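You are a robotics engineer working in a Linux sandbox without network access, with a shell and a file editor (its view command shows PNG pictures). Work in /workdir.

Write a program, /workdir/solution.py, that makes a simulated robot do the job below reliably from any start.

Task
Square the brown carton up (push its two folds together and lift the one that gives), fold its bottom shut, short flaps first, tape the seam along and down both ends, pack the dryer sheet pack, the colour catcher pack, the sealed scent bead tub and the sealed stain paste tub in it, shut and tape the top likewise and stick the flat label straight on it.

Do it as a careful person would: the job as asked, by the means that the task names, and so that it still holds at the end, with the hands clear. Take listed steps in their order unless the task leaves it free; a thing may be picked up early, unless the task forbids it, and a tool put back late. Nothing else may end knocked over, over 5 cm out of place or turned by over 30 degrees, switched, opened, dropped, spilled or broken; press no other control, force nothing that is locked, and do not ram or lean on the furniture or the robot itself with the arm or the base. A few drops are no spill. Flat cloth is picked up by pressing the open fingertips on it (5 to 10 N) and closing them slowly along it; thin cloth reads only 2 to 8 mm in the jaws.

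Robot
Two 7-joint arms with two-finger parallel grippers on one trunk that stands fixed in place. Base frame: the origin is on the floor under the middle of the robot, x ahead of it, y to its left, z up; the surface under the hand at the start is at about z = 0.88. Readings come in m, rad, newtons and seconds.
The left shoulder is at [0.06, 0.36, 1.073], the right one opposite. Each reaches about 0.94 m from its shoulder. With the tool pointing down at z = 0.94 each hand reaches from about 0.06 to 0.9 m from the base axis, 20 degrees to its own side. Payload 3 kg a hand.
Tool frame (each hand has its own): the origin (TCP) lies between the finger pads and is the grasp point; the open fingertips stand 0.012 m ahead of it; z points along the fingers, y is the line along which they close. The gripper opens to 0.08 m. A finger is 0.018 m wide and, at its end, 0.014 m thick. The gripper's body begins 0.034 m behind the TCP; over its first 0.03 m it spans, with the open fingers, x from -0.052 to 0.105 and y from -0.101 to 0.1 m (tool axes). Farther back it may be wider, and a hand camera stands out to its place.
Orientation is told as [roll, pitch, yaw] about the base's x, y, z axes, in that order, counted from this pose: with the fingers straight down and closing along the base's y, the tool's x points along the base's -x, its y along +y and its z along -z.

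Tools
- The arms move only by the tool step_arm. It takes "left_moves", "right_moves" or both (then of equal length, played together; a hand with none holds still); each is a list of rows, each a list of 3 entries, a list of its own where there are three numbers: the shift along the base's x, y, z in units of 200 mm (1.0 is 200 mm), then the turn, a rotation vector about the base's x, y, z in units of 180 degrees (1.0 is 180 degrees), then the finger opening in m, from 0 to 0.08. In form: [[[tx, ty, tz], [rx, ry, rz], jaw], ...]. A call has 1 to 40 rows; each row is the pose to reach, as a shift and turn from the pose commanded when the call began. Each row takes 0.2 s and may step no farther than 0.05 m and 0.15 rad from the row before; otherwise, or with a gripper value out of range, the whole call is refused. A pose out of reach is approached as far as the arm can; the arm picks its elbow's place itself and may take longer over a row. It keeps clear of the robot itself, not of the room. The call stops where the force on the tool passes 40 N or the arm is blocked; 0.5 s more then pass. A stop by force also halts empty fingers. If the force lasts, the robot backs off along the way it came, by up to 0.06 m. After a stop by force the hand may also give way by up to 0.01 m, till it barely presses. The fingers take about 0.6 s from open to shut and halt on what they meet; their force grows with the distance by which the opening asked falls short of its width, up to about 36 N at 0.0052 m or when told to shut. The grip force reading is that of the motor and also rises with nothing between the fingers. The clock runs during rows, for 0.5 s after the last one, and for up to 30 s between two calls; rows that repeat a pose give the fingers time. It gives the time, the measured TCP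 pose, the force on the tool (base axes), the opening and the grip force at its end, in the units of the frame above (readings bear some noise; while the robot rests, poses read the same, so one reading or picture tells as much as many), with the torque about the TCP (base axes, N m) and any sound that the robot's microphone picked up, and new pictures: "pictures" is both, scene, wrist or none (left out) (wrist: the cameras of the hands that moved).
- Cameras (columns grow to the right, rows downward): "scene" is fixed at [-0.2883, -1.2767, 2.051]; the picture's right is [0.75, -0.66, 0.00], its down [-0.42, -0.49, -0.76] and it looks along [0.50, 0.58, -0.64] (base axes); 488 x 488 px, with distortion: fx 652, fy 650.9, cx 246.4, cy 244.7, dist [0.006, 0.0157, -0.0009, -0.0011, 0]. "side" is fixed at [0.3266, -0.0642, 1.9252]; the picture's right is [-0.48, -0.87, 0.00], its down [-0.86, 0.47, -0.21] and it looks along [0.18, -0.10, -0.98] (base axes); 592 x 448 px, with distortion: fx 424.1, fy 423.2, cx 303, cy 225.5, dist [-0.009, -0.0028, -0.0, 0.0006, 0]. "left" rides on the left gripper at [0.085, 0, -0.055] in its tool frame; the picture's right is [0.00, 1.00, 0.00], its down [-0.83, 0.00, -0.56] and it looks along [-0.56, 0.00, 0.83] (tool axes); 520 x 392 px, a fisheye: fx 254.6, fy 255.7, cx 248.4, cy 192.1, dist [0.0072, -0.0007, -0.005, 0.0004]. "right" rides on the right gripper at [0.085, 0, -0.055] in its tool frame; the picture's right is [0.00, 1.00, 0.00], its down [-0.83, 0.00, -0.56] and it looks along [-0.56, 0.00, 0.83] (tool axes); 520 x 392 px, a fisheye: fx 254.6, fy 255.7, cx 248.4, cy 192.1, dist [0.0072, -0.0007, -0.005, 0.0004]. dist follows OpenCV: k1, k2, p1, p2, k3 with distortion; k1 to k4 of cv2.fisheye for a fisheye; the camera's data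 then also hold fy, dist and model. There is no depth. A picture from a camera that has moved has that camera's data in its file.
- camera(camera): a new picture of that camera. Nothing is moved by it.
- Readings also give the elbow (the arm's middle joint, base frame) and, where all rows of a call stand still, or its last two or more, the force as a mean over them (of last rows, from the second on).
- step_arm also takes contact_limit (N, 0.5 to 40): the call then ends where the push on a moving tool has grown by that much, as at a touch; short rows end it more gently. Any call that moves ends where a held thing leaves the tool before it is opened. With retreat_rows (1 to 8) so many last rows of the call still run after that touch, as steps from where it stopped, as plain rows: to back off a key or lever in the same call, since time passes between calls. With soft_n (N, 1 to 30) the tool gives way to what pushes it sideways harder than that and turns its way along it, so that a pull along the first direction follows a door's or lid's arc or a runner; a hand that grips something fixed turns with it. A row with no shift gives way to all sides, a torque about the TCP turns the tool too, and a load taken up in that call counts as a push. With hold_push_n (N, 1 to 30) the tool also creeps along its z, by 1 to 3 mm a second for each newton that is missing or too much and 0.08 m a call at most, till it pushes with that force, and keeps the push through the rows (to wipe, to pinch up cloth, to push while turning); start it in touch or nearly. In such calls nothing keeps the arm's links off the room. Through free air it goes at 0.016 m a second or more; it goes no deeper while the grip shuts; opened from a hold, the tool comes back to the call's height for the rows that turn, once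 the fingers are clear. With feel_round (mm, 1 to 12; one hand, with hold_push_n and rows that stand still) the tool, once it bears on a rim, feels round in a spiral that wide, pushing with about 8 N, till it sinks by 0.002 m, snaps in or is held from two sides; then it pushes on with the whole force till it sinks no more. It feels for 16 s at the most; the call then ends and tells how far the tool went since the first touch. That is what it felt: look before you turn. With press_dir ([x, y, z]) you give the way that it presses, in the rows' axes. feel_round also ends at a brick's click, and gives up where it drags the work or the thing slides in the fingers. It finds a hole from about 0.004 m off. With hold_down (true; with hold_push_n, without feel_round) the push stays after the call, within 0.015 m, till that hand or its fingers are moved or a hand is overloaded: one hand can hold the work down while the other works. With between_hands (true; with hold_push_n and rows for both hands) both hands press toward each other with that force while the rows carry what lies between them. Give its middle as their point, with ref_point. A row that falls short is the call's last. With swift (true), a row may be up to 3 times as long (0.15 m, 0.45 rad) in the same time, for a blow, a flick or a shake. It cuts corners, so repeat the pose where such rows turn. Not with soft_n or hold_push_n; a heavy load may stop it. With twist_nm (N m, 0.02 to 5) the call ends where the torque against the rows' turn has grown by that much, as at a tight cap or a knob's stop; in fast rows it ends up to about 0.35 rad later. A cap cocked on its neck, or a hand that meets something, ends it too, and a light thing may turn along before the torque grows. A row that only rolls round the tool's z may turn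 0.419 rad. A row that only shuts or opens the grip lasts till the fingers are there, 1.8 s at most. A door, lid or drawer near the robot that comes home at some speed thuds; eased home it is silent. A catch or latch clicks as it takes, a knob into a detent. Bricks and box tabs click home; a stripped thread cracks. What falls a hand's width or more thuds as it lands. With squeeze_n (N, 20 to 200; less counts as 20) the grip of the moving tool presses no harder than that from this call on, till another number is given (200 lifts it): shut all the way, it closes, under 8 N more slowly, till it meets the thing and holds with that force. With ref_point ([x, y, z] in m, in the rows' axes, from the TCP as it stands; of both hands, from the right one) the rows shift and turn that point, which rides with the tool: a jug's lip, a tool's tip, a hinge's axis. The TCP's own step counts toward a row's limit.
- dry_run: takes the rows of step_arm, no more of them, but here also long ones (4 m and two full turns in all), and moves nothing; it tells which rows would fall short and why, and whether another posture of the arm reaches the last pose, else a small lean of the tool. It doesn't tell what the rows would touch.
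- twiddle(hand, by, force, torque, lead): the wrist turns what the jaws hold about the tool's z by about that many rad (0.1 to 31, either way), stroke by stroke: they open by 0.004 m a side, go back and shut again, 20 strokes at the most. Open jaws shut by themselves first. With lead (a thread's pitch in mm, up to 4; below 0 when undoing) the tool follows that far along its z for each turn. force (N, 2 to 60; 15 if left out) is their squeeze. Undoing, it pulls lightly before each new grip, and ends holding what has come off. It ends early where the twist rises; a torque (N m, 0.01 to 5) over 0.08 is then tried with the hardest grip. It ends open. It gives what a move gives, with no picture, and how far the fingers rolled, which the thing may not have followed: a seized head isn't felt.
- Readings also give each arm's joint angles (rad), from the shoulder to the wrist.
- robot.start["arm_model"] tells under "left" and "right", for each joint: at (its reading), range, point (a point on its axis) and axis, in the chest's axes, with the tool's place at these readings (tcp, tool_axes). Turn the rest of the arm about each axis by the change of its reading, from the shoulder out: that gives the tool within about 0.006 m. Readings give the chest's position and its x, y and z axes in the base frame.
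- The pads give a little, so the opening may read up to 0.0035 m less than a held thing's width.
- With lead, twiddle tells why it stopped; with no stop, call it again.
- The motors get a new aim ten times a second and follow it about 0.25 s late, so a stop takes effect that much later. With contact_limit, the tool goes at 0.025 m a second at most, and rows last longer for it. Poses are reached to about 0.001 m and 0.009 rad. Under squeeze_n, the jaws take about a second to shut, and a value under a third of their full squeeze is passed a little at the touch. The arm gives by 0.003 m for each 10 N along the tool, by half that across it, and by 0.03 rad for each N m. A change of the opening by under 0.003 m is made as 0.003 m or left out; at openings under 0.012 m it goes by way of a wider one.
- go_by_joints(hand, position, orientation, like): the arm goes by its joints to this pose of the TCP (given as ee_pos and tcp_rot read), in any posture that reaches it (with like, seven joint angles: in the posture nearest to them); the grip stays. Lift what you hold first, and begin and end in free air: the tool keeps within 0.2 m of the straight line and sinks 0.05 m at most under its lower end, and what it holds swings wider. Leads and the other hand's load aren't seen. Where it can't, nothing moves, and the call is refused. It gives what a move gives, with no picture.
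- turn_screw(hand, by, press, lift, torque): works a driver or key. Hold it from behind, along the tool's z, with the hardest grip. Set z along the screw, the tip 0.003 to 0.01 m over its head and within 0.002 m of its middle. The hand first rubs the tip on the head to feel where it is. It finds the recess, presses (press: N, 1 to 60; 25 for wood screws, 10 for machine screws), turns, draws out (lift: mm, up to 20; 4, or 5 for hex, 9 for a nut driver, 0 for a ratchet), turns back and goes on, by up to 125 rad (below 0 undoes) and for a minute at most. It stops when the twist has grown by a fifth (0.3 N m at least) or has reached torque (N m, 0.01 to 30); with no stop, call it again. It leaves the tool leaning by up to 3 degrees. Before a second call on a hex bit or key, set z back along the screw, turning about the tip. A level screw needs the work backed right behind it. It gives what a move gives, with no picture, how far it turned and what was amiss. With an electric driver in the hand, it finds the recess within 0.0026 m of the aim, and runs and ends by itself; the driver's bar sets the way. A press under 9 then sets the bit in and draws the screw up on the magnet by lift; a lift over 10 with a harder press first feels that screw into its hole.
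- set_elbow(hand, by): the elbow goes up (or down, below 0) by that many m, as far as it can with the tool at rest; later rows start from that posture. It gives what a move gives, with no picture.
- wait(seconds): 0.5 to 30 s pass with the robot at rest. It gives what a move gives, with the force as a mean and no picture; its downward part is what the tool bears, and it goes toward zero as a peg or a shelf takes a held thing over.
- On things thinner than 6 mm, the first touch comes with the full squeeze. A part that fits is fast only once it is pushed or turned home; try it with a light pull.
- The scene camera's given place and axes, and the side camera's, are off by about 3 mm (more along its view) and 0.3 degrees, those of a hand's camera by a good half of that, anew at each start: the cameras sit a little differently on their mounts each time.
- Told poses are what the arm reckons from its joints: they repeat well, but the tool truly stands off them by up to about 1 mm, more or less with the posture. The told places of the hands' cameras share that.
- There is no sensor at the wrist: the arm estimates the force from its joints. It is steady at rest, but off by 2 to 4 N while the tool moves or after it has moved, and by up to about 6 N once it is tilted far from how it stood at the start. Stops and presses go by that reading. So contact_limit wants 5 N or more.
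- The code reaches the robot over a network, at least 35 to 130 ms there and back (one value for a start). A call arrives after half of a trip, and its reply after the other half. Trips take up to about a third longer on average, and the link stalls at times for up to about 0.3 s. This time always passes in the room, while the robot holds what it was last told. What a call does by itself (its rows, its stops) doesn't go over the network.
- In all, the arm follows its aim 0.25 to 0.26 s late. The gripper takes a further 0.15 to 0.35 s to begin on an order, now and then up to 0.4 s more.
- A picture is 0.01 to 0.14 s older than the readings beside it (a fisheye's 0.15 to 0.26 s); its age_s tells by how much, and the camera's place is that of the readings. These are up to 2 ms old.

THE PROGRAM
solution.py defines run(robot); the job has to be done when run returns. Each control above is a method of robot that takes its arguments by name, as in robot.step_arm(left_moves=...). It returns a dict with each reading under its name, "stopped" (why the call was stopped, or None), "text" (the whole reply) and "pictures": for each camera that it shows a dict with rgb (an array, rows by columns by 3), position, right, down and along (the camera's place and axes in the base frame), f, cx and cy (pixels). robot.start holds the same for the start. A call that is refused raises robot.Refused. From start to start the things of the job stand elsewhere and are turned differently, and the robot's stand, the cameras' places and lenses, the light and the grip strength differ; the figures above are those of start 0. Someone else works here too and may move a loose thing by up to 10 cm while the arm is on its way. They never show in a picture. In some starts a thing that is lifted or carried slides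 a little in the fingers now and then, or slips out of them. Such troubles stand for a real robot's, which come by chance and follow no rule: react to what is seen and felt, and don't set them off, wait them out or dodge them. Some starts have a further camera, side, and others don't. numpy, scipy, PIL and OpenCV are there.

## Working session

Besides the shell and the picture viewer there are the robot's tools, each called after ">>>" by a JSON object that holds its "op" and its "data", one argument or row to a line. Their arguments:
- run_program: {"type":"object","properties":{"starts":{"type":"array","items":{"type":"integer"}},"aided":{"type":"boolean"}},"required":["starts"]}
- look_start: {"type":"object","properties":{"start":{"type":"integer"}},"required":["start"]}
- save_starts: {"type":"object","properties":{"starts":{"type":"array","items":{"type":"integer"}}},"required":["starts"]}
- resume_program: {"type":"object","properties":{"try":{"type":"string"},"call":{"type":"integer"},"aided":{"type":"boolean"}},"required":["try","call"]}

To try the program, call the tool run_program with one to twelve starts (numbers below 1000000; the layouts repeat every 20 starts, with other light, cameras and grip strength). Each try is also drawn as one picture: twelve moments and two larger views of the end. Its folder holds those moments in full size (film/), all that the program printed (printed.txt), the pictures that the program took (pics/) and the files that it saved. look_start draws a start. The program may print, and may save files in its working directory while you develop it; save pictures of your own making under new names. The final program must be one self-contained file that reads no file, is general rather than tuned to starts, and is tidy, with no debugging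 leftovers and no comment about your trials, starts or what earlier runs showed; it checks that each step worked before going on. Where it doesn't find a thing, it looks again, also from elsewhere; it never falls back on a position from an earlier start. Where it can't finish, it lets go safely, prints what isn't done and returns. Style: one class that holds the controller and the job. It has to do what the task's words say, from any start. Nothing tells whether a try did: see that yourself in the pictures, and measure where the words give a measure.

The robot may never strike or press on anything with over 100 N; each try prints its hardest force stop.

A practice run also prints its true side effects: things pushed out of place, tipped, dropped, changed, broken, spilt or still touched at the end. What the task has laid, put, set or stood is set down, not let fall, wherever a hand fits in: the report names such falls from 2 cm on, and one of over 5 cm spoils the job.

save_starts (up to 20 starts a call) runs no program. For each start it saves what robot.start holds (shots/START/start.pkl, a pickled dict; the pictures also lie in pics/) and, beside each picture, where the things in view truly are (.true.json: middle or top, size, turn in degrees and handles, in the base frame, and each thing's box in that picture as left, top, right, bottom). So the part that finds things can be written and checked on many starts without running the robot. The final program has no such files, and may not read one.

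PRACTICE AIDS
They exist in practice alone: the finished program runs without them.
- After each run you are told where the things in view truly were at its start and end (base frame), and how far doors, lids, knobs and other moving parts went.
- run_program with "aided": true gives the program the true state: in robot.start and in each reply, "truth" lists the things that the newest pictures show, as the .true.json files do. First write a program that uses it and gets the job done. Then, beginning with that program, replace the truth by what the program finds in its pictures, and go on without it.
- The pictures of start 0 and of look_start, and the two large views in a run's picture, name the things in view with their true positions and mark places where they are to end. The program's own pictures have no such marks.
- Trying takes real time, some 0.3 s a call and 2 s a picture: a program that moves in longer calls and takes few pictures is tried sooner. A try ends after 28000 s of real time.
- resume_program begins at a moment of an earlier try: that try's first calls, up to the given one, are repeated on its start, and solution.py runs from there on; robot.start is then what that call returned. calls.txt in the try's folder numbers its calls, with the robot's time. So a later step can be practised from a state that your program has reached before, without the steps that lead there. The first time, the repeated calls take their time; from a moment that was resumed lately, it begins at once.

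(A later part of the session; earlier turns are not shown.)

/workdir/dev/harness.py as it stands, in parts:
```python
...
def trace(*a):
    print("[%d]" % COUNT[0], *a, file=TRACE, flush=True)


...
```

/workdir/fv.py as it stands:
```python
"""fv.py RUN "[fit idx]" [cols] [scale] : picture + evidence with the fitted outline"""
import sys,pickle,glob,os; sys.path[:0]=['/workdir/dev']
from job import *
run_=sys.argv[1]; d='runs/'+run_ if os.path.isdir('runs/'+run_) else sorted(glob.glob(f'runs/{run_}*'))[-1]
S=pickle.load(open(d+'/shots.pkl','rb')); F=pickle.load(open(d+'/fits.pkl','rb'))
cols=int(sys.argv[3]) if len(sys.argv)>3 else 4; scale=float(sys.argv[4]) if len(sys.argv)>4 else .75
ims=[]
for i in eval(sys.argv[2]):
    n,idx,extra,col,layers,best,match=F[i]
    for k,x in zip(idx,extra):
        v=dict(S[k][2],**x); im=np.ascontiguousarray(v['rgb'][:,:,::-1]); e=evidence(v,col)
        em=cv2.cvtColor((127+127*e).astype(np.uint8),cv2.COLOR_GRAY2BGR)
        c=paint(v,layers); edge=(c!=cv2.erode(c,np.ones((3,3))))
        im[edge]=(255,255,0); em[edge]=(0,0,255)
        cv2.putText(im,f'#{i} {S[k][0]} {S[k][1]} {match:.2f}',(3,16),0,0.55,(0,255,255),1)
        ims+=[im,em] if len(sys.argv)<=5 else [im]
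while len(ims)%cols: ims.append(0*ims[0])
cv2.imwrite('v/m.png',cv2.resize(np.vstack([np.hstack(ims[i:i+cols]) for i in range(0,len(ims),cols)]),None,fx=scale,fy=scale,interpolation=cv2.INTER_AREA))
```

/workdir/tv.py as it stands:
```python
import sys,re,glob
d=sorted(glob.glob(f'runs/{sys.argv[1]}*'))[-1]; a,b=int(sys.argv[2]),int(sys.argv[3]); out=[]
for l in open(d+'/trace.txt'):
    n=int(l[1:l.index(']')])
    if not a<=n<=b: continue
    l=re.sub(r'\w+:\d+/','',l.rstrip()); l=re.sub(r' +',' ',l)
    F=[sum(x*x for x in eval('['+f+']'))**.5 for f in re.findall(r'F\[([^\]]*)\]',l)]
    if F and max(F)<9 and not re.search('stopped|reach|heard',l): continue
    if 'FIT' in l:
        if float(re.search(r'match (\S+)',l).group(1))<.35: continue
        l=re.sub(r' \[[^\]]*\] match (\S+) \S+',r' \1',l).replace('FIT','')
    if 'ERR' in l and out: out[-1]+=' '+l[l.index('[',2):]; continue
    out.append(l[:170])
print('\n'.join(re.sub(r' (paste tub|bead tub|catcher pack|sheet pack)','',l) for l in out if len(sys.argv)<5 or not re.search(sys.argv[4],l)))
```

>>> {"op": "run_program", "data": {
  "starts": [62,63,68,71,72,73],
  "aided": true
}}

```text
start 62: the program ran to its end; ended at 1033 s after 440 calls; force stops 0; side effects: none; picture: runs/084_start62/film.png
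truly, at the start (base frame, m): brown carton middle [0.535, -0.235, 0.882], turned -90.0 degrees; dryer sheet pack middle [0.52, 0.075, 0.917], turned -90.0 degrees; brown carton inside top [0.495, -0.235, 0.976], turned -90.0 degrees; colour catcher pack middle [0.52, -0.035, 0.915], turned -90.0 degrees; sealed scent bead tub middle [0.44, 0.075, 0.916], turned -90.0 degrees; sealed stain paste tub middle [0.44, -0.035, 0.912], turned -90.0 degrees; flat label middle [0.64, 0.02, 0.967], turned -90.0 degrees; brown carton left bottom flap middle [0.446, -0.222, 0.889], turned to 0.0 degrees (shut 90.0, open 0.0); brown carton front bottom flap middle [0.442, -0.235, 0.882], turned to 0.0 degrees (shut 90.0, open 0.0); brown carton left wall middle [0.535, -0.222, 0.889], turned to 2.0 degrees (shut 90.0, open 0.0); brown carton back bottom flap middle [0.442, -0.42, 0.892], turned to 0.0 degrees (shut 90.0, open 0.0); brown carton back wall middle [0.535, -0.42, 0.892], turned to 178.0 degrees (shut 90.0, open 0.0); label feeder middle [0.666, 0.02, 0.929], turned -90.0 degrees; brown carton left top flap middle [0.624, -0.222, 0.889], turned to 0.0 degrees (shut 90.0, open 0.0); supplies work board middle [0.565, 0.02, 0.886], turned -90.0 degrees; brown carton front top flap middle [0.628, -0.235, 0.882], turned to 0.0 degrees (shut 90.0, open 0.0)
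truly, at the end (base frame, m): brown carton middle [0.517, -0.213, 0.927], turned -9.0 degrees; dryer sheet pack middle [0.531, -0.351, 0.912], turned 81.0 degrees; brown carton inside top [0.503, -0.307, 0.888], turned -9.0 degrees; colour catcher pack middle [0.461, -0.339, 0.91], turned 81.0 degrees; sealed scent bead tub middle [0.551, -0.276, 0.911], turned -53.0 degrees; sealed stain paste tub middle [0.469, -0.261, 0.907], turned -55.0 degrees; flat label middle [0.507, -0.266, 0.975], turned -100.0 degrees; brown carton right top flap middle [0.562, -0.316, 0.969], turned to 90.0 degrees (shut 90.0, open 0.0); brown carton front top flap middle [0.51, -0.26, 0.973], turned to 90.2 degrees (shut 90.0, open 0.0); brown carton back top flap middle [0.496, -0.354, 0.973], turned to 90.2 degrees (shut 90.0, open 0.0); brown carton left top flap middle [0.443, -0.298, 0.969], turned to 90.0 degrees (shut 90.0, open 0.0); brown carton right wall middle [0.608, -0.323, 0.927], turned to 89.8 degrees (shut 90.0, open 0.0); brown carton left wall middle [0.397, -0.291, 0.927], turned to 89.8 degrees (shut 90.0, open 0.0); brown carton back wall middle [0.489, -0.4, 0.927], turned to 90.2 degrees (shut 90.0, open 0.0); brown carton front bottom flap middle [0.51, -0.26, 0.882], turned to 90.0 degrees (shut 90.0, open 0.0); brown carton back bottom flap middle [0.496, -0.354, 0.882], turned to 90.0 degrees (shut 90.0, open 0.0)
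truly, parts that move: brown carton left bottom flap turns from 90 (shut) to 0 (open) degrees: 0 at the start, 0 to 90 on the way, 89.7 at the end; brown carton front bottom flap turns from 90 (shut) to 0 (open) degrees: 0 at the start, 0 to 90.3 on the way, 90 at the end; brown carton left wall turns from 90 (shut) to 0 (open) degrees: 2 at the start, 2 to 134 on the way, 89.8 at the end; brown carton back bottom flap turns from 90 (shut) to 0 (open) degrees: 0 at the start, -0.1 to 90.3 on the way, 90 at the end; brown carton back wall turns from 90 (shut) to 0 (open) degrees: 178 at the start, 46 to 178 on the way, 90.2 at the end; brown carton left top flap turns from 90 (shut) to 0 (open) degrees: 0 at the start, -122.2 to 92.1 on the way, 90 at the end; brown carton front top flap turns from 90 (shut) to 0 (open) degrees: 0 at the start, -2.4 to 90.3 on the way, 90.2 at the end; brown carton back top flap turns from 90 (shut) to 0 (open) degrees: 0 at the start, -2.8 to 90.3 on the way, 90.2 at the end
Done.

start 63: the program ran to its end; ended at 1041 s after 441 calls; force stops 0; side effects: none; picture: runs/084_start63/film.png
truly, at the start (base frame, m): brown carton middle [0.581, -0.13, 0.882], turned -94.0 degrees; dryer sheet pack middle [0.584, 0.227, 0.917], turned -90.0 degrees; brown carton inside top [0.541, -0.128, 0.976], turned -94.0 degrees; colour catcher pack middle [0.583, 0.117, 0.915], turned -90.0 degrees; sealed scent bead tub middle [0.504, 0.227, 0.916], turned -90.0 degrees; sealed stain paste tub middle [0.503, 0.117, 0.912], turned -90.0 degrees; flat label middle [0.703, 0.171, 0.967], turned -90.0 degrees; carton leaflet middle [0.856, -0.166, 1.013], turned -90.0 degrees; brown carton left top flap middle [0.67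, -0.123, 0.889], turned to 0.0 degrees (shut 90.0, open 0.0); brown carton front top flap middle [0.673, -0.136, 0.882], turned to 0.0 degrees (shut 90.0, open 0.0); brown carton left wall middle [0.582, -0.118, 0.889], turned to 2.0 degrees (shut 90.0, open 0.0); brown carton back top flap middle [0.662, -0.321, 0.892], turned to 0.0 degrees (shut 90.0, open 0.0); brown carton back wall middle [0.569, -0.315, 0.892], turned to 178.0 degrees (shut 90.0, open 0.0); brown carton left bottom flap middle [0.493, -0.112, 0.889], turned to 0.0 degrees (shut 90.0, open 0.0); brown carton front bottom flap middle [0.488, -0.125, 0.882], turned to 0.0 degrees (shut 90.0, open 0.0); brown carton back bottom flap middle [0.477, -0.309, 0.892], turned to 0.0 degrees (shut 90.0, open 0.0)
truly, at the end (base frame, m): brown carton middle [0.548, -0.062, 0.927], turned -9.0 degrees; brown carton inside top [0.533, -0.155, 0.888], turned -9.0 degrees; colour catcher pack middle [0.49, -0.187, 0.91], turned 80.0 degrees; sealed stain paste tub middle [0.503, -0.109, 0.907], turned -57.0 degrees; flat label middle [0.54, -0.112, 0.975], turned -100.0 degrees; brown carton right top flap middle [0.592, -0.165, 0.969], turned to 89.9 degrees (shut 90.0, open 0.0); brown carton front top flap middle [0.54, -0.109, 0.973], turned to 90.2 degrees (shut 90.0, open 0.0); brown carton back top flap middle [0.525, -0.202, 0.973], turned to 90.2 degrees (shut 90.0, open 0.0); brown carton left top flap middle [0.474, -0.146, 0.969], turned to 89.9 degrees (shut 90.0, open 0.0); brown carton right wall middle [0.638, -0.173, 0.927], turned to 89.9 degrees (shut 90.0, open 0.0); brown carton left wall middle [0.427, -0.138, 0.927], turned to 89.9 degrees (shut 90.0, open 0.0); brown carton back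 wall middle [0.518, -0.249, 0.927], turned to 90.1 degrees (shut 90.0, open 0.0); brown carton front bottom flap middle [0.54, -0.109, 0.882], turned to 90.0 degrees (shut 90.0, open 0.0); brown carton back bottom flap middle [0.525, -0.202, 0.882], turned to 90.0 degrees (shut 90.0, open 0.0); brown carton left bottom flap middle [0.474, -0.146, 0.885], turned to 89.7 degrees (shut 90.0, open 0.0); carton leaflet middle [0.856, -0.166, 1.013], turned -90.0 degrees
truly, parts that move: brown carton left top flap turns from 90 (shut) to 0 (open) degrees: 0 at the start, -120.7 to 90 on the way, 89.9 at the end; brown carton front top flap turns from 90 (shut) to 0 (open) degrees: 0 at the start, -2.8 to 90.3 on the way, 90.2 at the end; brown carton left wall turns from 90 (shut) to 0 (open) degrees: 2 at the start, 2 to 132.6 on the way, 89.9 at the end; brown carton back top flap turns from 90 (shut) to 0 (open) degrees: 0 at the start, -1.4 to 90.3 on the way, 90.2 at the end; brown carton back wall turns from 90 (shut) to 0 (open) degrees: 178 at the start, 47.4 to 178 on the way, 90.1 at the end; brown carton left bottom flap turns from 90 (shut) to 0 (open) degrees: 0 at the start, 0 to 90.1 on the way, 89.7 at the end; brown carton front bottom flap turns from 90 (shut) to 0 (open) degrees: 0 at the start, 0 to 90.3 on the way, 90 at the end; brown carton back bottom flap turns from 90 (shut) to 0 (open) degrees: 0 at the start, 0 to 90.3 on the way, 90 at the end
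Done.

start 68: the program ran to its end; ended at 1046 s after 458 calls; force stops 0; side effects: none; picture: runs/084_start68/film.png
truly, at the start (base frame, m): brown carton middle [0.654, -0.091, 0.882], turned -88.0 degrees; dryer sheet pack middle [0.62, 0.225, 0.917], turned -90.0 degrees; brown carton inside top [0.614, -0.093, 0.976], turned -88.0 degrees; colour catcher pack middle [0.62, 0.115, 0.915], turned -90.0 degrees; sealed scent bead tub middle [0.54, 0.225, 0.916], turned -90.0 degrees; sealed stain paste tub middle [0.54, 0.115, 0.912], turned -90.0 degrees; flat label middle [0.74, 0.17, 0.967], turned -90.0 degrees; brown carton back bottom flap middle [0.568, -0.279, 0.892], turned to 0.0 degrees (shut 90.0, open 0.0); brown carton right bottom flap middle [0.572, -0.292, 0.885], turned to -0.0 degrees (shut 90.0, open 0.0); brown carton back wall middle [0.66, -0.276, 0.892], turned to 178.0 degrees (shut 90.0, open 0.0); supplies work board middle [0.665, 0.17, 0.886], turned -90.0 degrees; brown carton right wall middle [0.661, -0.289, 0.885], turned to 2.0 degrees (shut 90.0, open 0.0); brown carton left bottom flap middle [0.565, -0.082, 0.889], turned to 0.0 degrees (shut 90.0, open 0.0); brown carton front bottom flap middle [0.561, -0.095, 0.882], turned to 0.0 degrees (shut 90.0, open 0.0); brown carton left wall middle [0.653, -0.079, 0.889], turned to 2.0 degrees (shut 90.0, open 0.0); label feeder middle [0.766, 0.17, 0.929], turned -90.0 degrees
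truly, at the end (base frame, m): brown carton middle [0.584, -0.062, 0.927], turned -10.0 degrees; dryer sheet pack middle [0.597, -0.2, 0.912], turned -100.0 degrees; brown carton inside top [0.568, -0.155, 0.888], turned -10.0 degrees; colour catcher pack middle [0.525, -0.185, 0.91], turned 80.0 degrees; sealed scent bead tub middle [0.616, -0.123, 0.911], turned 36.0 degrees; sealed stain paste tub middle [0.535, -0.107, 0.907], turned -75.0 degrees; flat label middle [0.574, -0.115, 0.975], turned -101.0 degrees; brown carton right top flap middle [0.627, -0.165, 0.969], turned to 89.9 degrees (shut 90.0, open 0.0); brown carton front top flap middle [0.576, -0.108, 0.973], turned to 90.2 degrees (shut 90.0, open 0.0); brown carton back top flap middle [0.559, -0.202, 0.973], turned to 90.2 degrees (shut 90.0, open 0.0); brown carton left top flap middle [0.509, -0.145, 0.969], turned to 89.9 degrees (shut 90.0, open 0.0); brown carton right wall middle [0.673, -0.174, 0.927], turned to 89.9 degrees (shut 90.0, open 0.0); brown carton left wall middle [0.462, -0.137, 0.927], turned to 89.9 degrees (shut 90.0, open 0.0); brown carton back wall middle [0.551, -0.248, 0.927], turned to 90.1 degrees (shut 90.0, open 0.0); brown carton front bottom flap middle [0.576, -0.108, 0.882], turned to 90.0 degrees (shut 90.0, open 0.0); brown carton back bottom flap middle [0.559, -0.202, 0.882], turned to 90.0 degrees (shut 90.0, open 0.0)
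truly, parts that move: brown carton back bottom flap turns from 90 (shut) to 0 (open) degrees: 0 at the start, 0 to 90.3 on the way, 90 at the end; brown carton right bottom flap turns from 90 (shut) to 0 (open) degrees: -0 at the start, -0 to 90 on the way, 89.7 at the end; brown carton back wall turns from 90 (shut) to 0 (open) degrees: 178 at the start, 46.6 to 178 on the way, 90.1 at the end; brown carton right wall turns from 90 (shut) to 0 (open) degrees: 2 at the start, 2 to 133.4 on the way, 89.9 at the end; brown carton left bottom flap turns from 90 (shut) to 0 (open) degrees: 0 at the start, 0 to 90 on the way, 89.7 at the end; brown carton front bottom flap turns from 90 (shut) to 0 (open) degrees: 0 at the start, 0 to 90.3 on the way, 90 at the end; brown carton left wall turns from 90 (shut) to 0 (open) degrees: 2 at the start, 2 to 133.4 on the way, 89.9 at the end; brown carton left top flap turns from 90 (shut) to 0 (open) degrees: 0 at the start, -121.8 to 91.1 on the way, 89.9 at the end
Trouble: the dryer sheet pack has moved.
Done.

start 71: the program ran to its end; ended at 1126 s after 500 calls; force stops 0; side effects: none; picture: runs/084_start71/film.png
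truly, at the start (base frame, m): brown carton middle [0.553, -0.233, 0.882], turned -89.0 degrees; dryer sheet pack middle [0.52, 0.075, 0.917], turned -90.0 degrees; brown carton inside top [0.513, -0.234, 0.976], turned -89.0 degrees; colour catcher pack middle [0.52, -0.035, 0.915], turned -90.0 degrees; sealed scent bead tub middle [0.44, 0.075, 0.916], turned -90.0 degrees; sealed stain paste tub middle [0.44, -0.035, 0.912], turned -90.0 degrees; flat label middle [0.64, 0.02, 0.967], turned -90.0 degrees; label feeder middle [0.666, 0.02, 0.929], turned -90.0 degrees; brown carton back wall middle [0.557, -0.418, 0.892], turned to 178.0 degrees (shut 90.0, open 0.0); brown carton back bottom flap middle [0.464, -0.42, 0.892], turned to 0.0 degrees (shut 90.0, open 0.0); brown carton left wall middle [0.553, -0.221, 0.889], turned to 2.0 degrees (shut 90.0, open 0.0); brown carton left bottom flap middle [0.464, -0.223, 0.889], turned to 0.0 degrees (shut 90.0, open 0.0); brown carton front bottom flap middle [0.46, -0.235, 0.882], turned to 0.0 degrees (shut 90.0, open 0.0); brown carton back top flap middle [0.65, -0.416, 0.892], turned to 0.0 degrees (shut 90.0, open 0.0); brown carton left top flap middle [0.641, -0.219, 0.889], turned to 0.0 degrees (shut 90.0, open 0.0); brown carton front top flap middle [0.645, -0.231, 0.882], turned to 0.0 degrees (shut 90.0, open 0.0)
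truly, at the end (base frame, m): brown carton middle [0.518, -0.212, 0.927], turned -10.0 degrees; dryer sheet pack middle [0.532, -0.351, 0.912], turned 80.0 degrees; brown carton inside top [0.502, -0.305, 0.888], turned -10.0 degrees; colour catcher pack middle [0.46, -0.337, 0.91], turned 81.0 degrees; sealed scent bead tub middle [0.551, -0.274, 0.911], turned -54.0 degrees; sealed stain paste tub middle [0.469, -0.257, 0.907], turned -72.0 degrees; flat label middle [0.507, -0.262, 0.975], turned -100.0 degrees; brown carton right top flap middle [0.561, -0.316, 0.969], turned to 90.0 degrees (shut 90.0, open 0.0); brown carton front top flap middle [0.51, -0.258, 0.973], turned to 90.2 degrees (shut 90.0, open 0.0); brown carton back top flap middle [0.494, -0.352, 0.973], turned to 90.2 degrees (shut 90.0, open 0.0); brown carton left top flap middle [0.443, -0.295, 0.969], turned to 90.0 degrees (shut 90.0, open 0.0); brown carton right wall middle [0.607, -0.324, 0.927], turned to 89.8 degrees (shut 90.0, open 0.0); brown carton left wall middle [0.397, -0.286, 0.927], turned to 89.8 degrees (shut 90.0, open 0.0); brown carton back wall middle [0.485, -0.398, 0.927], turned to 90.2 degrees (shut 90.0, open 0.0); brown carton front bottom flap middle [0.51, -0.258, 0.882], turned to 90.0 degrees (shut 90.0, open 0.0); brown carton back bottom flap middle [0.494, -0.352, 0.882], turned to 90.0 degrees (shut 90.0, open 0.0)
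truly, parts that move: brown carton back wall turns from 90 (shut) to 0 (open) degrees: 178 at the start, 47.1 to 178 on the way, 90.2 at the end; brown carton back bottom flap turns from 90 (shut) to 0 (open) degrees: 0 at the start, 0 to 90.3 on the way, 90 at the end; brown carton left wall turns from 90 (shut) to 0 (open) degrees: 2 at the start, 2 to 132.9 on the way, 89.8 at the end; brown carton left bottom flap turns from 90 (shut) to 0 (open) degrees: 0 at the start, 0 to 90 on the way, 89.7 at the end; brown carton front bottom flap turns from 90 (shut) to 0 (open) degrees: 0 at the start, 0 to 90.3 on the way, 90 at the end; brown carton back top flap turns from 90 (shut) to 0 (open) degrees: 0 at the start, -2 to 90.3 on the way, 90.2 at the end; brown carton left top flap turns from 90 (shut) to 0 (open) degrees: 0 at the start, -121.3 to 90.7 on the way, 90 at the end; brown carton front top flap turns from 90 (shut) to 0 (open) degrees: 0 at the start, -2.2 to 90.3 on the way, 90.2 at the end
Trouble: the roller does not meet the lid.
Trouble: stopped in row 5 (right hand): the held thing left the tool; the commanded pose is now the measured one.
Done.

start 72: the program ran to its end; ended at 1141 s after 504 calls; force stops 0; side effects: none; picture: runs/084_start72/film.png
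truly, at the start (base frame, m): brown carton middle [0.588, -0.122, 0.882], turned -88.0 degrees; dryer sheet pack middle [0.563, 0.227, 0.917], turned -90.0 degrees; brown carton inside top [0.549, -0.124, 0.976], turned -88.0 degrees; colour catcher pack middle [0.564, 0.117, 0.915], turned -90.0 degrees; sealed scent bead tub middle [0.483, 0.227, 0.916], turned -90.0 degrees; sealed stain paste tub middle [0.484, 0.117, 0.912], turned -90.0 degrees; flat label middle [0.683, 0.173, 0.967], turned -90.0 degrees; supplies work board middle [0.608, 0.173, 0.886], turned -90.0 degrees; label feeder middle [0.709, 0.173, 0.929], turned -90.0 degrees; brown carton back wall middle [0.594, -0.307, 0.892], turned to 178.0 degrees (shut 90.0, open 0.0); brown carton left wall middle [0.588, -0.11, 0.889], turned to 2.0 degrees (shut 90.0, open 0.0); brown carton back top flap middle [0.687, -0.304, 0.892], turned to 0.0 degrees (shut 90.0, open 0.0); brown carton back bottom flap middle [0.502, -0.31, 0.892], turned to 0.0 degrees (shut 90.0, open 0.0); brown carton left top flap middle [0.677, -0.107, 0.889], turned to 0.0 degrees (shut 90.0, open 0.0); brown carton right top flap middle [0.683, -0.317, 0.885], turned to -0.0 degrees (shut 90.0, open 0.0); brown carton left bottom flap middle [0.499, -0.112, 0.889], turned to 0.0 degrees (shut 90.0, open 0.0)
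truly, at the end (base frame, m): brown carton middle [0.547, -0.059, 0.927], turned -9.0 degrees; dryer sheet pack middle [0.563, -0.197, 0.912], turned -99.0 degrees; brown carton inside top [0.532, -0.152, 0.888], turned -9.0 degrees; sealed scent bead tub middle [0.581, -0.12, 0.911], turned 38.0 degrees; flat label middle [0.538, -0.11, 0.975], turned -101.0 degrees; brown carton right top flap middle [0.592, -0.162, 0.969], turned to 89.9 degrees (shut 90.0, open 0.0); brown carton front top flap middle [0.54, -0.106, 0.973], turned to 90.2 degrees (shut 90.0, open 0.0); brown carton back top flap middle [0.525, -0.199, 0.973], turned to 90.2 degrees (shut 90.0, open 0.0); brown carton left top flap middle [0.473, -0.143, 0.969], turned to 89.9 degrees (shut 90.0, open 0.0); brown carton right wall middle [0.638, -0.169, 0.927], turned to 89.9 degrees (shut 90.0, open 0.0); brown carton left wall middle [0.427, -0.136, 0.927], turned to 89.9 degrees (shut 90.0, open 0.0); brown carton right bottom flap middle [0.592, -0.162, 0.885], turned to 89.7 degrees (shut 90.0, open 0.0); brown carton back wall middle [0.518, -0.246, 0.927], turned to 90.1 degrees (shut 90.0, open 0.0); brown carton front bottom flap middle [0.54, -0.106, 0.882], turned to 90.0 degrees (shut 90.0, open 0.0); brown carton back bottom flap middle [0.525, -0.199, 0.882], turned to 90.0 degrees (shut 90.0, open 0.0); brown carton left bottom flap middle [0.473, -0.143, 0.885], turned to 89.7 degrees (shut 90.0, open 0.0)
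truly, parts that move: brown carton back wall turns from 90 (shut) to 0 (open) degrees: 178 at the start, 46.7 to 178 on the way, 90.1 at the end; brown carton left wall turns from 90 (shut) to 0 (open) degrees: 2 at the start, 2 to 133.3 on the way, 89.9 at the end; brown carton back top flap turns from 90 (shut) to 0 (open) degrees: 0 at the start, -1.4 to 90.3 on the way, 90.2 at the end; brown carton back bottom flap turns from 90 (shut) to 0 (open) degrees: 0 at the start, 0 to 90.3 on the way, 90 at the end; brown carton left top flap turns from 90 (shut) to 0 (open) degrees: 0 at the start, -120.7 to 91.6 on the way, 89.9 at the end; brown carton right top flap turns from 90 (shut) to 0 (open) degrees: -0 at the start, -122.8 to 90.7 on the way, 89.9 at the end; brown carton left bottom flap turns from 90 (shut) to 0 (open) degrees: 0 at the start, 0 to 90 on the way, 89.7 at the end; brown carton right bottom flap turns from 90 (shut) to 0 (open) degrees: -0 at the start, -0 to 90 on the way, 89.7 at the end
Trouble: there is no room for the fingers at the colour catcher pack.
Trouble: there is no room for the fingers at the colour catcher pack.
Trouble: the colour catcher pack has moved.
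The hands do not come clear: it found no way there; nothing moved.
Trouble: the dryer sheet pack has moved.
Done.

start 73: the program ran to its end; ended at 998 s after 440 calls; force stops 0; side effects: none; picture: runs/084_start73/film.png
truly, at the start (base frame, m): brown carton middle [0.504, -0.136, 0.882], turned -95.0 degrees; dryer sheet pack middle [0.511, 0.178, 0.917], turned -90.0 degrees; brown carton inside top [0.465, -0.132, 0.976], turned -95.0 degrees; colour catcher pack middle [0.511, 0.068, 0.915], turned -90.0 degrees; sealed scent bead tub middle [0.431, 0.177, 0.916], turned -90.0 degrees; sealed stain paste tub middle [0.431, 0.067, 0.912], turned -90.0 degrees; flat label middle [0.631, 0.123, 0.967], turned -90.0 degrees; label feeder middle [0.657, 0.123, 0.929], turned -90.0 degrees; supplies work board middle [0.556, 0.123, 0.886], turned -90.0 degrees; carton leaflet middle [0.806, -0.216, 1.013], turned -90.0 degrees; brown carton left top flap middle [0.594, -0.131, 0.889], turned to 0.0 degrees (shut 90.0, open 0.0); brown carton back top flap middle [0.579, -0.328, 0.892], turned to 0.0 degrees (shut 90.0, open 0.0); brown carton front top flap middle [0.596, -0.144, 0.882], turned to 0.0 degrees (shut 90.0, open 0.0); brown carton back wall middle [0.487, -0.32, 0.892], turned to 178.0 degrees (shut 90.0, open 0.0); brown carton left wall middle [0.505, -0.123, 0.889], turned to 2.0 degrees (shut 90.0, open 0.0); brown carton right top flap middle [0.574, -0.341, 0.885], turned to -0.0 degrees (shut 90.0, open 0.0)
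truly, at the end (base frame, m): brown carton middle [0.503, -0.108, 0.927], turned -9.0 degrees; brown carton inside top [0.488, -0.201, 0.888], turned -9.0 degrees; colour catcher pack middle [0.444, -0.234, 0.91], turned 80.0 degrees; sealed scent bead tub middle [0.536, -0.169, 0.911], turned -53.0 degrees; sealed stain paste tub middle [0.454, -0.154, 0.907], turned -58.0 degrees; flat label middle [0.496, -0.159, 0.975], turned -99.0 degrees; brown carton right top flap middle [0.547, -0.211, 0.969], turned to 89.9 degrees (shut 90.0, open 0.0); brown carton front top flap middle [0.496, -0.154, 0.973], turned to 90.2 degrees (shut 90.0, open 0.0); brown carton back top flap middle [0.481, -0.248, 0.973], turned to 90.2 degrees (shut 90.0, open 0.0); brown carton left top flap middle [0.429, -0.192, 0.969], turned to 89.9 degrees (shut 90.0, open 0.0); brown carton right wall middle [0.593, -0.219, 0.927], turned to 89.8 degrees (shut 90.0, open 0.0); brown carton left wall middle [0.383, -0.184, 0.927], turned to 89.8 degrees (shut 90.0, open 0.0); brown carton back wall middle [0.473, -0.294, 0.927], turned to 90.2 degrees (shut 90.0, open 0.0); brown carton front bottom flap middle [0.496, -0.154, 0.882], turned to 90.0 degrees (shut 90.0, open 0.0); brown carton back bottom flap middle [0.481, -0.248, 0.882], turned to 90.0 degrees (shut 90.0, open 0.0); brown carton left bottom flap middle [0.429, -0.192, 0.885], turned to 89.7 degrees (shut 90.0, open 0.0)
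truly, parts that move: brown carton left top flap turns from 90 (shut) to 0 (open) degrees: 0 at the start, -121.6 to 90 on the way, 89.9 at the end; brown carton back top flap turns from 90 (shut) to 0 (open) degrees: 0 at the start, -0.5 to 90.3 on the way, 90.2 at the end; brown carton front top flap turns from 90 (shut) to 0 (open) degrees: 0 at the start, -3.9 to 90.3 on the way, 90.2 at the end; brown carton back wall turns from 90 (shut) to 0 (open) degrees: 178 at the start, 47.1 to 178 on the way, 90.2 at the end; brown carton left wall turns from 90 (shut) to 0 (open) degrees: 2 at the start, 2 to 132.9 on the way, 89.8 at the end; brown carton right top flap turns from 90 (shut) to 0 (open) degrees: -0 at the start, -121.9 to 90.1 on the way, 89.9 at the end; brown carton right wall turns from 90 (shut) to 0 (open) degrees: 2 at the start, 2 to 132.9 on the way, 89.8 at the end; brown carton left bottom flap turns from 90 (shut) to 0 (open) degrees: 0 at the start, 0 to 90 on the way, 89.7 at the end
Done.
```

```bash
cd /workdir; grep -n "LET GO\|STEP" runs/084_start71/trace.txt | cut -d: -f2 | cut -c1-16 | tr '\n' ' '; echo; grep -n "LET GO" runs/084_start72/trace.txt | cut -c1-40; n=$(grep "LET GO" runs/084_start71/trace.txt | head -1 | tr -d '[]' | cut -d' ' -f1); awk -v n=$n -F'[][]' '$2>n-36 && $2<n+34' runs/084_start71/trace.txt | sed 's/[a-z_]*:[0-9]*\///g; s/  */ /g' | cut -c1-110 | grep -v "relax\|stand_back"
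```

```text
[0] STEP 0 find  [5] STEP 1 squar [34] STEP 2 stan [48] STEP 3 fold [62] STEP 4 turn [73] STEP 5 tape [103] LET GO Non [149] STEP 6 tur [162] STEP 7 tap [194] STEP 8 set [205] STEP 9 tur [219] STEP 10 sp [227] STEP 11 pa [335] STEP 12 ra [346] STEP 13 fo [360] STEP 14 tu [371] STEP 15 ta [403] STEP 16 tu [416] STEP 17 ta [426] LET GO Non [467] STEP 18 tu [478] STEP 19 st [499] STEP 20 ch 
330:[246] LET GO NoneType: None
357:[264] LET GO NoneType: None
380:[280] LET GO NoneType: None
401:[295] LET GO NoneType: None
[68] slide:644 t=199 r F[0, 1, 0] w80.0 
[73] FIT#12 slide:648 card [ 0.5334 -0.3083 43. 1.875 52.75 83.5 52.375 80.5 ] match 0.69 0.8s
[73] ERR carton True [ 1.4 -0.6 0.5] 0.0 tilt 90 bBf=51 bw=90 fBf=51 lBf=88 lw=90 rBf=88 rw=90
[73] STEP 5 tape that end of the bottom
[73] FIT#13 tape_end:778 card [ 0.5334 -0.3078 43. 1.9375 52.625 82.375 53.875 82.125 ] match 0.68 0.4s
[74] take_gun:754 t=209 r F[0, 1, 0] w80.0 
[75] FIT#14 take_gun:755 red [ 0.5036 -0.7008 3.75 ] match 0.81 0.4s
[75] ERR tape gun [-1.2 -0.2] -0.2 tilt 0 z 0.921
[76] take_gun:756 t=211 r F[0, 1, 1] w80.0 
[77] pick:450 t=212 r F[1, 1, 1] w44.1 
[78] FIT#15 pick:451 red [ 0.5007 -0.7 4.0625] match 0.78 0.3s
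[78] ERR tape gun [-4.2 0.6] 0.1 tilt 0 z 0.921
[79] pick:450 t=214 r F[0, 0, 0] w44.1 
[80] FIT#16 pick:451 red [ 0.5032 -0.7 4.0625] match 0.76 0.3s
[80] ERR tape gun [-1.7 0.6] 0.1 tilt 0 z 0.921
[81] pick:457 t=217 r F[-1, 0, 0] w44.1 
[82] pick:460 t=219 r F[1, -1, 0] w21.8 
[83] take_gun:760 t=220 r F[-1, 1, -4] w21.8 
[84] take_gun:761 t=222 r F[0, 0, -5] w21.8 
[85] tape_end:780 t=224 l F[-2, 1, 0] w80.0 
[86] tape_end:781 t=226 l F[-2, 0, 6] w80.0 
[87] tape_end:782 t=228 l F[-2, 2, 18] w80.0 
[88] FIT#17 tape_end:783 card [ 0.5326 -0.3058 42.5 0. 90. 90. 90. 90. ] match 0.73 0.2s
[88] ERR carton True [-0.3 0.9 0.5] -0.5 tilt 90 bBf=90 bw=90 fBf=90 lBf=90 lw=90 rBf=90 rw=90
[89] tape_end:788 t=234 r F[1, 0, -4] w21.8 
[90] tape_end:790 t=235 r F[2, 0, -3] w21.8 
[91] tape_end:791 t=238 r F[3, -4, -5] w22.6 heard: rip
[92] tape_end:798 t=243 r F[2, 0, 4] w22.2 heard: rip
[93] press_roller:771 t=244 r F[2, 0, 11] w22.2 
[94] press_roller:771 t=245 r F[2, 0, 11] w22.2 
[95] press_roller:771 t=246 r F[2, -1, 12] w22.2 
[96] press_roller:771 t=247 r F[2, -1, 12] w22.6 heard: rip
[97] press_roller:771 t=247 r F[3, 0, 11] w23.0 
[98] press_roller:771 t=248 r F[4, 0, 12] w23.0 
[99] press_roller:771 t=249 r F[3, -1, 12] w23.4 
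[100] press_roller:771 t=250 r F[3, -1, 12] w23.4 
[101] press_roller:771 t=251 r F[3, -1, 12] w23.8 
[102] press_roller:771 t=251 r F[3, -1, 12] w23.8 
[103] press_roller:771 t=252 r F[3, -1, 12] w24.2 
[103] LET GO NoneType: None
[105] let_go:1006 t=254 l F[-4, 2, 21] w80.0 r F[3, -1, 12] w24.2 
[106] let_go:1007 t=255 l F[-3, 2, 1] w80.0 r F[1, 0, -4] w21.8 
[107] put_back:472 t=261 r F[0, 0, -4] w21.8 heard: snap
[108] put_back:473 t=263 r F[-2, 1, 0] w21.8 
[109] release:468 t=264 r F[-1, -1, 0] w44.1 
[110] put_back:475 t=266 r F[0, 1, -1] w44.1 
[111] t=267 l F[-2, 2, 1] w80.0 r F[-1, 0, -1] w80.0 
[116] FIT#18 tape_end:778 card [ 0.5326 -0.3083 42.625 2.75 90.25 90. 88.125 90. ] match 0.72 0.5s
[116] ERR carton True [ 0.7 -1.6 0.5] -0.4 tilt 90 bBf=90 bw=90 fBf=90 lBf=90 lw=90 rBf=90 rw=90
[117] take_gun:754 t=278 r F[0, 1, 1] w80.0 
[118] FIT#19 take_gun:755 red [ 0.5034 -0.7006 4.0625] match 0.81 0.4s
[118] ERR tape gun [-1.5 0. ] 0.1 tilt 0 z 0.921
[119] take_gun:756 t=280 r F[0, 1, 2] w80.0 
[120] pick:450 t=282 r F[0, 1, 1] w44.1 
[121] FIT#20 pick:451 red [ 0.5036 -0.7006 4.2188] match 0.79 0.4s
[121] ERR tape gun [-1.2 0. ] 0.2 tilt 0 z 0.921
[122] pick:450 t=284 r F[0, 0, 2] w44.1 
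[123] FIT#21 pick:451 red [ 0.5015 -0.7006 4.2188] match 0.77 0.4s
[123] ERR tape gun [-3.3 0. ] 0.2 tilt 0 z 0.921
[124] pick:457 t=287 r F[-1, -1, 1] w44.1 
[125] pick:460 t=289 r F[-1, -1, 1] w21.8 
[126] take_gun:760 t=290 r F[-1, -1, -4] w21.8 
[127] take_gun:761 t=292 r F[0, 0, -3] w21.8 
[128] tape_end:780 t=294 l F[-1, 1, 0] w80.0 
[129] tape_end:781 t=296 l F[-1, 2, 0] w80.0 
[130] tape_end:782 t=298 l F[-2, 1, 18] w80.0 
[131] FIT#22 tape_end:783 card [ 0.5326 -0.3063 42.625 0. 90. 90. 90. 90. ] match 0.69 0.1s
[131] ERR carton True [0.7 0.4 0.5] -0.4 tilt 90 bBf=90 bw=90 fBf=90 lBf=90 lw=90 rBf=90 rw=90
[132] tape_end:788 t=304 r F[1, 0, -4] w21.8 
[133] tape_end:790 t=306 r F[1, 0, -3] w21.8 
[134] tape_end:791 t=309 r F[3, -3, -4] w22.2 heard: rip
[135] tape_end:798 t=314 r F[2, 0, -3] w21.8 heard: rip
[136] press_roller:771 t=315 r F[1, -1, 4] w21.8 
```

```bash
cd /workdir; cat > /tmp/q.py <<'EOF'
import re,glob
for d in sorted(glob.glob('runs/07[13]_*')+glob.glob('runs/084*')):
    T=[l for l in open(d+'/trace.txt')]; out=[]
    for i,l in enumerate(T):
        if 'press_roller' in l and 'press_roller' not in T[i-1]:
            n=0
            while 'press_roller' in T[i+n]: n+=1
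            F=lambda l: eval(re.findall(r'F(\[[^\]]*\])',l)[-1])
            err=[x for x in T[:i] if 'ERR tape' in x][-1].split('[')[2].split()[0]
            out.append('e%s b%d w%s c%d p%s>%s'%(err,F(T[i-4])[2],F(T[i-2])[1],F(T[i-1])[2],','.join(str(F(x)[2]) for x in T[i:i+n][:5]),F(T[i+n])[2] if 'F[' in T[i+n] else ''))
    print(d[5:],' | '.join(out))
EOF
python3 /tmp/q.py; python3 tv.py 084_start72 228 330 "pack_one:91[0-9]| card "|head -50
```

```text
071_start1 e-4.8 b-6 w-3 c-6 p1,2,5>8 | e0.2 b-4 w-6 c-6 p2,3>4 | e-3.5 b-6 w-5 c-7 p-2,2,4>6 | e-3.2 b-5 w-4 c-6 p-1,3>6
071_start5 e-2. b-6 w-3 c-6 p1,4>4 | e3.9 b-6 w-5 c-5 p-1,1,4,6>2 | e2.2 b-6 w-5 c-4 p3,4,5>8 | e-0.4 b-6 w-6 c-5 p2,5>5
073_start24 e-3.4 b-4 w-6 c-3 p1,4,7>8 | e2. b-3 w-5 c-3 p1,3,5,7>8 | e0.9 b-4 w-5 c-4 p3,4,6>7 | e-2. b-5 w-5 c-5 p3,4>8
073_start26 e2.5 b-5 w-2 c-3 p1,4,6,8>8 | e-1.8 b-3 w-2 c-4 p-1,2,4,7>5 | e-1.4 b-4 w-3 c-3 p-3,-1,2,6,6>8 | e2.6 b-4 w-3 c-4 p0,4,5>6
073_start27 e-5.5 b-6 w-8 c-9 p-3,0>2 | e0.7 b-8 w-9 c-8 p-4,-2,1,4>3 | e-5.8 b-6 w-6 c-8 p-3,0,2>3 | e-0.2 b-7 w-8 c-8 p-2,1>3
073_start29 e-0.6 b-5 w-8 c-7 p-3,0,3>1 | e4.4 b-8 w-7 c-7 p-5,-2,0,2>2 | e3.2 b-7 w-8 c-6 p-4,-1,2,3,5>7 | e3.4 b-7 w-6 c-4 p1,3,5,7>7
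073_start30 e-1.2 b0 w-3 c-2 p3,9>8 | e-1.4 b-2 w-3 c-1 p4,7,10>10
073_start34 e3.4 b-7 w-6 c-6 p1,2,4>5 | e0.4 b-6 w-5 c-6 p0,3,5>2 | e2.8 b-6 w-5 c-6 p0,4>2 | e1.9 b-6 w-6 c-6 p2,5>4
084_start62 e2.8 b-5 w-4 c-4 p3,5,7>8 | e4.8 b-4 w-5 c-4 p2,4,6>7 | e1.2 b-4 w-8 c-4 p4,5>3 | e2.2 b-4 w-6 c-2 p3,5,7>5
084_start63 e-0.4 b-8 w-3 c-7 p-5,-4,0,3>1 | e-1.8 b-9 w-4 c-8 p0,0,2>6 | e-3.2 b-8 w-4 c-7 p-2,1,3>2 | e-1.4 b-8 w-4 c-9 p-4,0>0
084_start68 e2.5 b-4 w-3 c-5 p0,3,5>6 | e1.9 b-6 w-2 c-3 p2,5,6>3 | e-0.7 b-6 w-2 c-5 p2,4>5 | e1.2 b-6 w-3 c-4 p3,4,6>4
084_start71 e-1.7 b-4 w-4 c4 p11,11,12,12,11> | e-3.3 b-4 w-3 c-3 p4,6,8>6 | e3.8 b-3 w-2 c-4 p4,6>6 | e-2.4 b-3 w-3 c-4 p4,7>8 | e-3.9 b-4 w-3 c-4 p3,6>5
084_start72 e-3.4 b-3 w-3 c-1 p6,8>8 | e-1.5 b-3 w-2 c-3 p2,4,6>9 | e0.4 b-2 w-1 c-2 p5,7>8 | e2.4 b-3 w-2 c-3 p2,6>7
084_start73 e-2.1 b-6 w-4 c-8 p-1,2>3 | e1.6 b-7 w-3 c-7 p-3,0,2,4>4 | e0.3 b-7 w-7 c-7 p0,3>1 | e3.9 b-7 w-6 c-7 p-2,0,3>3
[234] #63 sight_goods:374 scent 0.73 [-0.8 0.6] 43.0 tilt 0 z 0.911
[234] #64 sight_goods:374 patchy scent 0.57 [-10.4 2.7] -60.8 tilt 0 z 0.911
[242] #68 sight_goods:374 bright 0.42 [-144. -145.] -3.0 tilt 0 z 0.915
[244] #71 sight_goods:374 bright 0.37
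[246] #73 sight_goods:374 bright 0.48 [-148.6 -155.9] -0.5 tilt 0 z 0.915
[246] LET GO NoneType: None
[258] #77 sight_goods:374 bright 0.40
[260] #79 sight_goods:374 bright 0.49 [-148.6 -149.2] 1.9 tilt 0 z 0.915
[264] #84 sight_goods:374 bright 0.49 [-148.4 -154.2] 0.8 tilt 0 z 0.915
[264] LET GO NoneType: None
[276] #88 sight_goods:374 bright 0.42 [-148.2 -160.7] -4.2 tilt 0 z 0.915
[278] #90 sight_goods:374 colour 0.70 [ -1.5 -11.5] -7.3 tilt 0 z 0.915
[280] #91 pick:451 colour 0.75 [-0.1 -1.9] 0.0 tilt 0 z 0.915
[280] LET GO NoneType: None
[289] #94 sight_goods:374 dryer 0.80 [-0.5 2. ] 0.5 tilt 0 z 0.917
[291] #96 sight_goods:374 dryer 0.76 [-0.3 1.8] 1.1 tilt 0 z 0.917
[293] #97 pick:451 dryer 0.74 [-0.1 3.1] 0.0 tilt 0 z 0.917
[295] #98 pick:451 dryer 0.59 [-0.8 0.2] -1.6 tilt 0 z 0.917
[295] LET GO NoneType: None
[307] #101 sight_goods:374 dryer 0.79 [-0.8 2.3] 2.2 tilt 0 z 0.917
[307] #102 sight_goods:374 bright 0.35
[309] #104 sight_goods:374 dryer 0.80 [-0.8 1.4] 0.9 tilt 0 z 0.917
[309] #105 sight_goods:374 bright 0.40
[311] #106 pick:451 dryer 0.73 [-0.4 2.7] -0.2 tilt 0 z 0.917
[313] #107 pick:451 dryer 0.60 [-0.4 2.7] 0.2 tilt 0 z 0.917
[315] #108 pick:451 dryer 0.62 [-0.4 1.8] 0.0 tilt 0 z 0.917
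[324] #109 sight_goods:374 dryer 0.74 [-0.6 0.7] 0.8 tilt 0 z 0.912 [ -9.2 -72.9] 5.0 tilt 0 z 0.912
```

```bash
cd /workdir; grep -E "colour catcher|The hands|^\[28[0-9]" runs/084_start72/trace.txt | sed 's/[a-z_]*:[0-9]*\///g; s/  */ /g; s/colour catcher pack/cc/' | cut -c1-120 | head -40; python3 fv.py 084_start72 "[67,73,90]" 6 0.55
```

```text
[186] FIT#36 sight_goods:374 cc [ 0.7029 0.1528 -0.3125] match 0.00 0.7s
[186] ERR cc [-133.6 -119.6] -1.6 tilt 0 z 0.915
[192] ERR cc [-134.5 -89.6] 2.7 tilt 0 z 0.915
[194] ERR cc [-134. -83.4] 1.1 tilt 0 z 0.915
[242] FIT#67 sight_goods:374 cc [ 0.31 -0.0864 46.0938] match 0.00 0.4s
[242] ERR cc [-144. -145.] -3.0 tilt 0 z 0.915
[244] FIT#70 sight_goods:374 cc [ 0.5566 0.0853 -30.4688] match 0.34 0.3s
[246] FIT#72 sight_goods:374 cc [ 0.5 -0.148 -2.9688] match 0.00 0.4s
[246] ERR cc [-148.6 -155.9] -0.5 tilt 0 z 0.915
[258] FIT#76 sight_goods:374 cc [ 0.2954 -0.1589 44.5312] match 0.00 0.3s
[260] FIT#78 sight_goods:374 cc [ 0.4954 -0.1589 -0.4688] match 0.00 0.4s
[260] ERR cc [-148.6 -149.2] 1.9 tilt 0 z 0.915
[262] FIT#81 sight_goods:374 cc [ 0.5554 0.0861 -32.9688] match 0.34 0.4s
[264] FIT#83 sight_goods:374 cc [ 0.4954 -0.1522 1.875 ] match 0.00 0.4s
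[264] ERR cc [-148.4 -154.2] 0.8 tilt 0 z 0.915
[276] FIT#87 sight_goods:374 cc [ 0.2956 -0.1572 45.7812] match 0.00 0.4s
[276] ERR cc [-148.2 -160.7] -4.2 tilt 0 z 0.915
[278] FIT#90 sight_goods:374 cc [ 0.5625 0.1055 -7.3438] match 0.70 0.4s
[278] ERR cc [ -1.5 -11.5] -7.3 tilt 0 z 0.915
[280] FIT#91 pick:451 cc [0.5639 0.1151 0. ] match 0.75 0.4s
[280] ERR cc [-0.1 -1.9] 0.0 tilt 0 z 0.915
[280] LET GO NoneType: None
[282] let_go:1006 t=650 l F[0, -1, 1] w79.9 r F[1, 0, 1] w70.0 
[283] let_go:1007 t=652 l F[0, 1, -1] w79.9 r F[1, 0, -1] w70.0 
[284] pack:943 t=653 l F[0, -1, -1] w79.9 r F[1, 0, 0] w80.1 
[286] FIT#92 pack_one:907 card [ 0.526 -0.1912 0. 0.25 0. -69.125 0. -74. ] match 0.66 0.3s
[286] ERR carton True [-4.3 -0.2 0.2] 0.0 tilt 90 btf=1 bw=90 ftf=-1 rBf=90 rtf=-74 rw=90
[287] pack_one:912 t=657 l F[0, 0, 0] w79.9 r F[1, 1, 2] w80.1 
[288] pack_one:914 t=661 l F[-1, 0, 0] w79.9 
[289] FIT#93 pack_one:917 cc [0.6839 0.1351 0. ] match 0.00 0.4s
[289] FIT#94 sight_goods:374 dryer sheet pack [0.5625 0.229 0.4688] match 0.80 0.5s
[289] ERR dryer sheet pack [-0.5 2. ] 0.5 tilt 0 z 0.917
[291] FIT#95 pack_one:917 cc [ 0.5239 -0.0249 85. ] match 0.00 0.4s
[307] FIT#100 pack_one:917 cc [0.6973 0.1484 0. ] match 0.00 0.5s
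[309] FIT#103 pack_one:917 cc [ 0.4706 -0.0182 0. ] match 0.00 0.3s
[332] FIT#112 sight_goods:374 cc [ 0.5639 0.1153 -0.625 ] match 0.78 0.4s
[332] ERR cc [-0.1 -1.7] -0.6 tilt 0 z 0.915
[334] FIT#114 sight_goods:374 cc [ 0.5635 0.1157 -0.625 ] match 0.79 0.5s
[334] ERR cc [-0.5 -1.3] -0.6 tilt 0 z 0.915
[336] FIT#116 pick:451 cc [0.5643 0.1143 2.6562] match 0.74 0.5s
```

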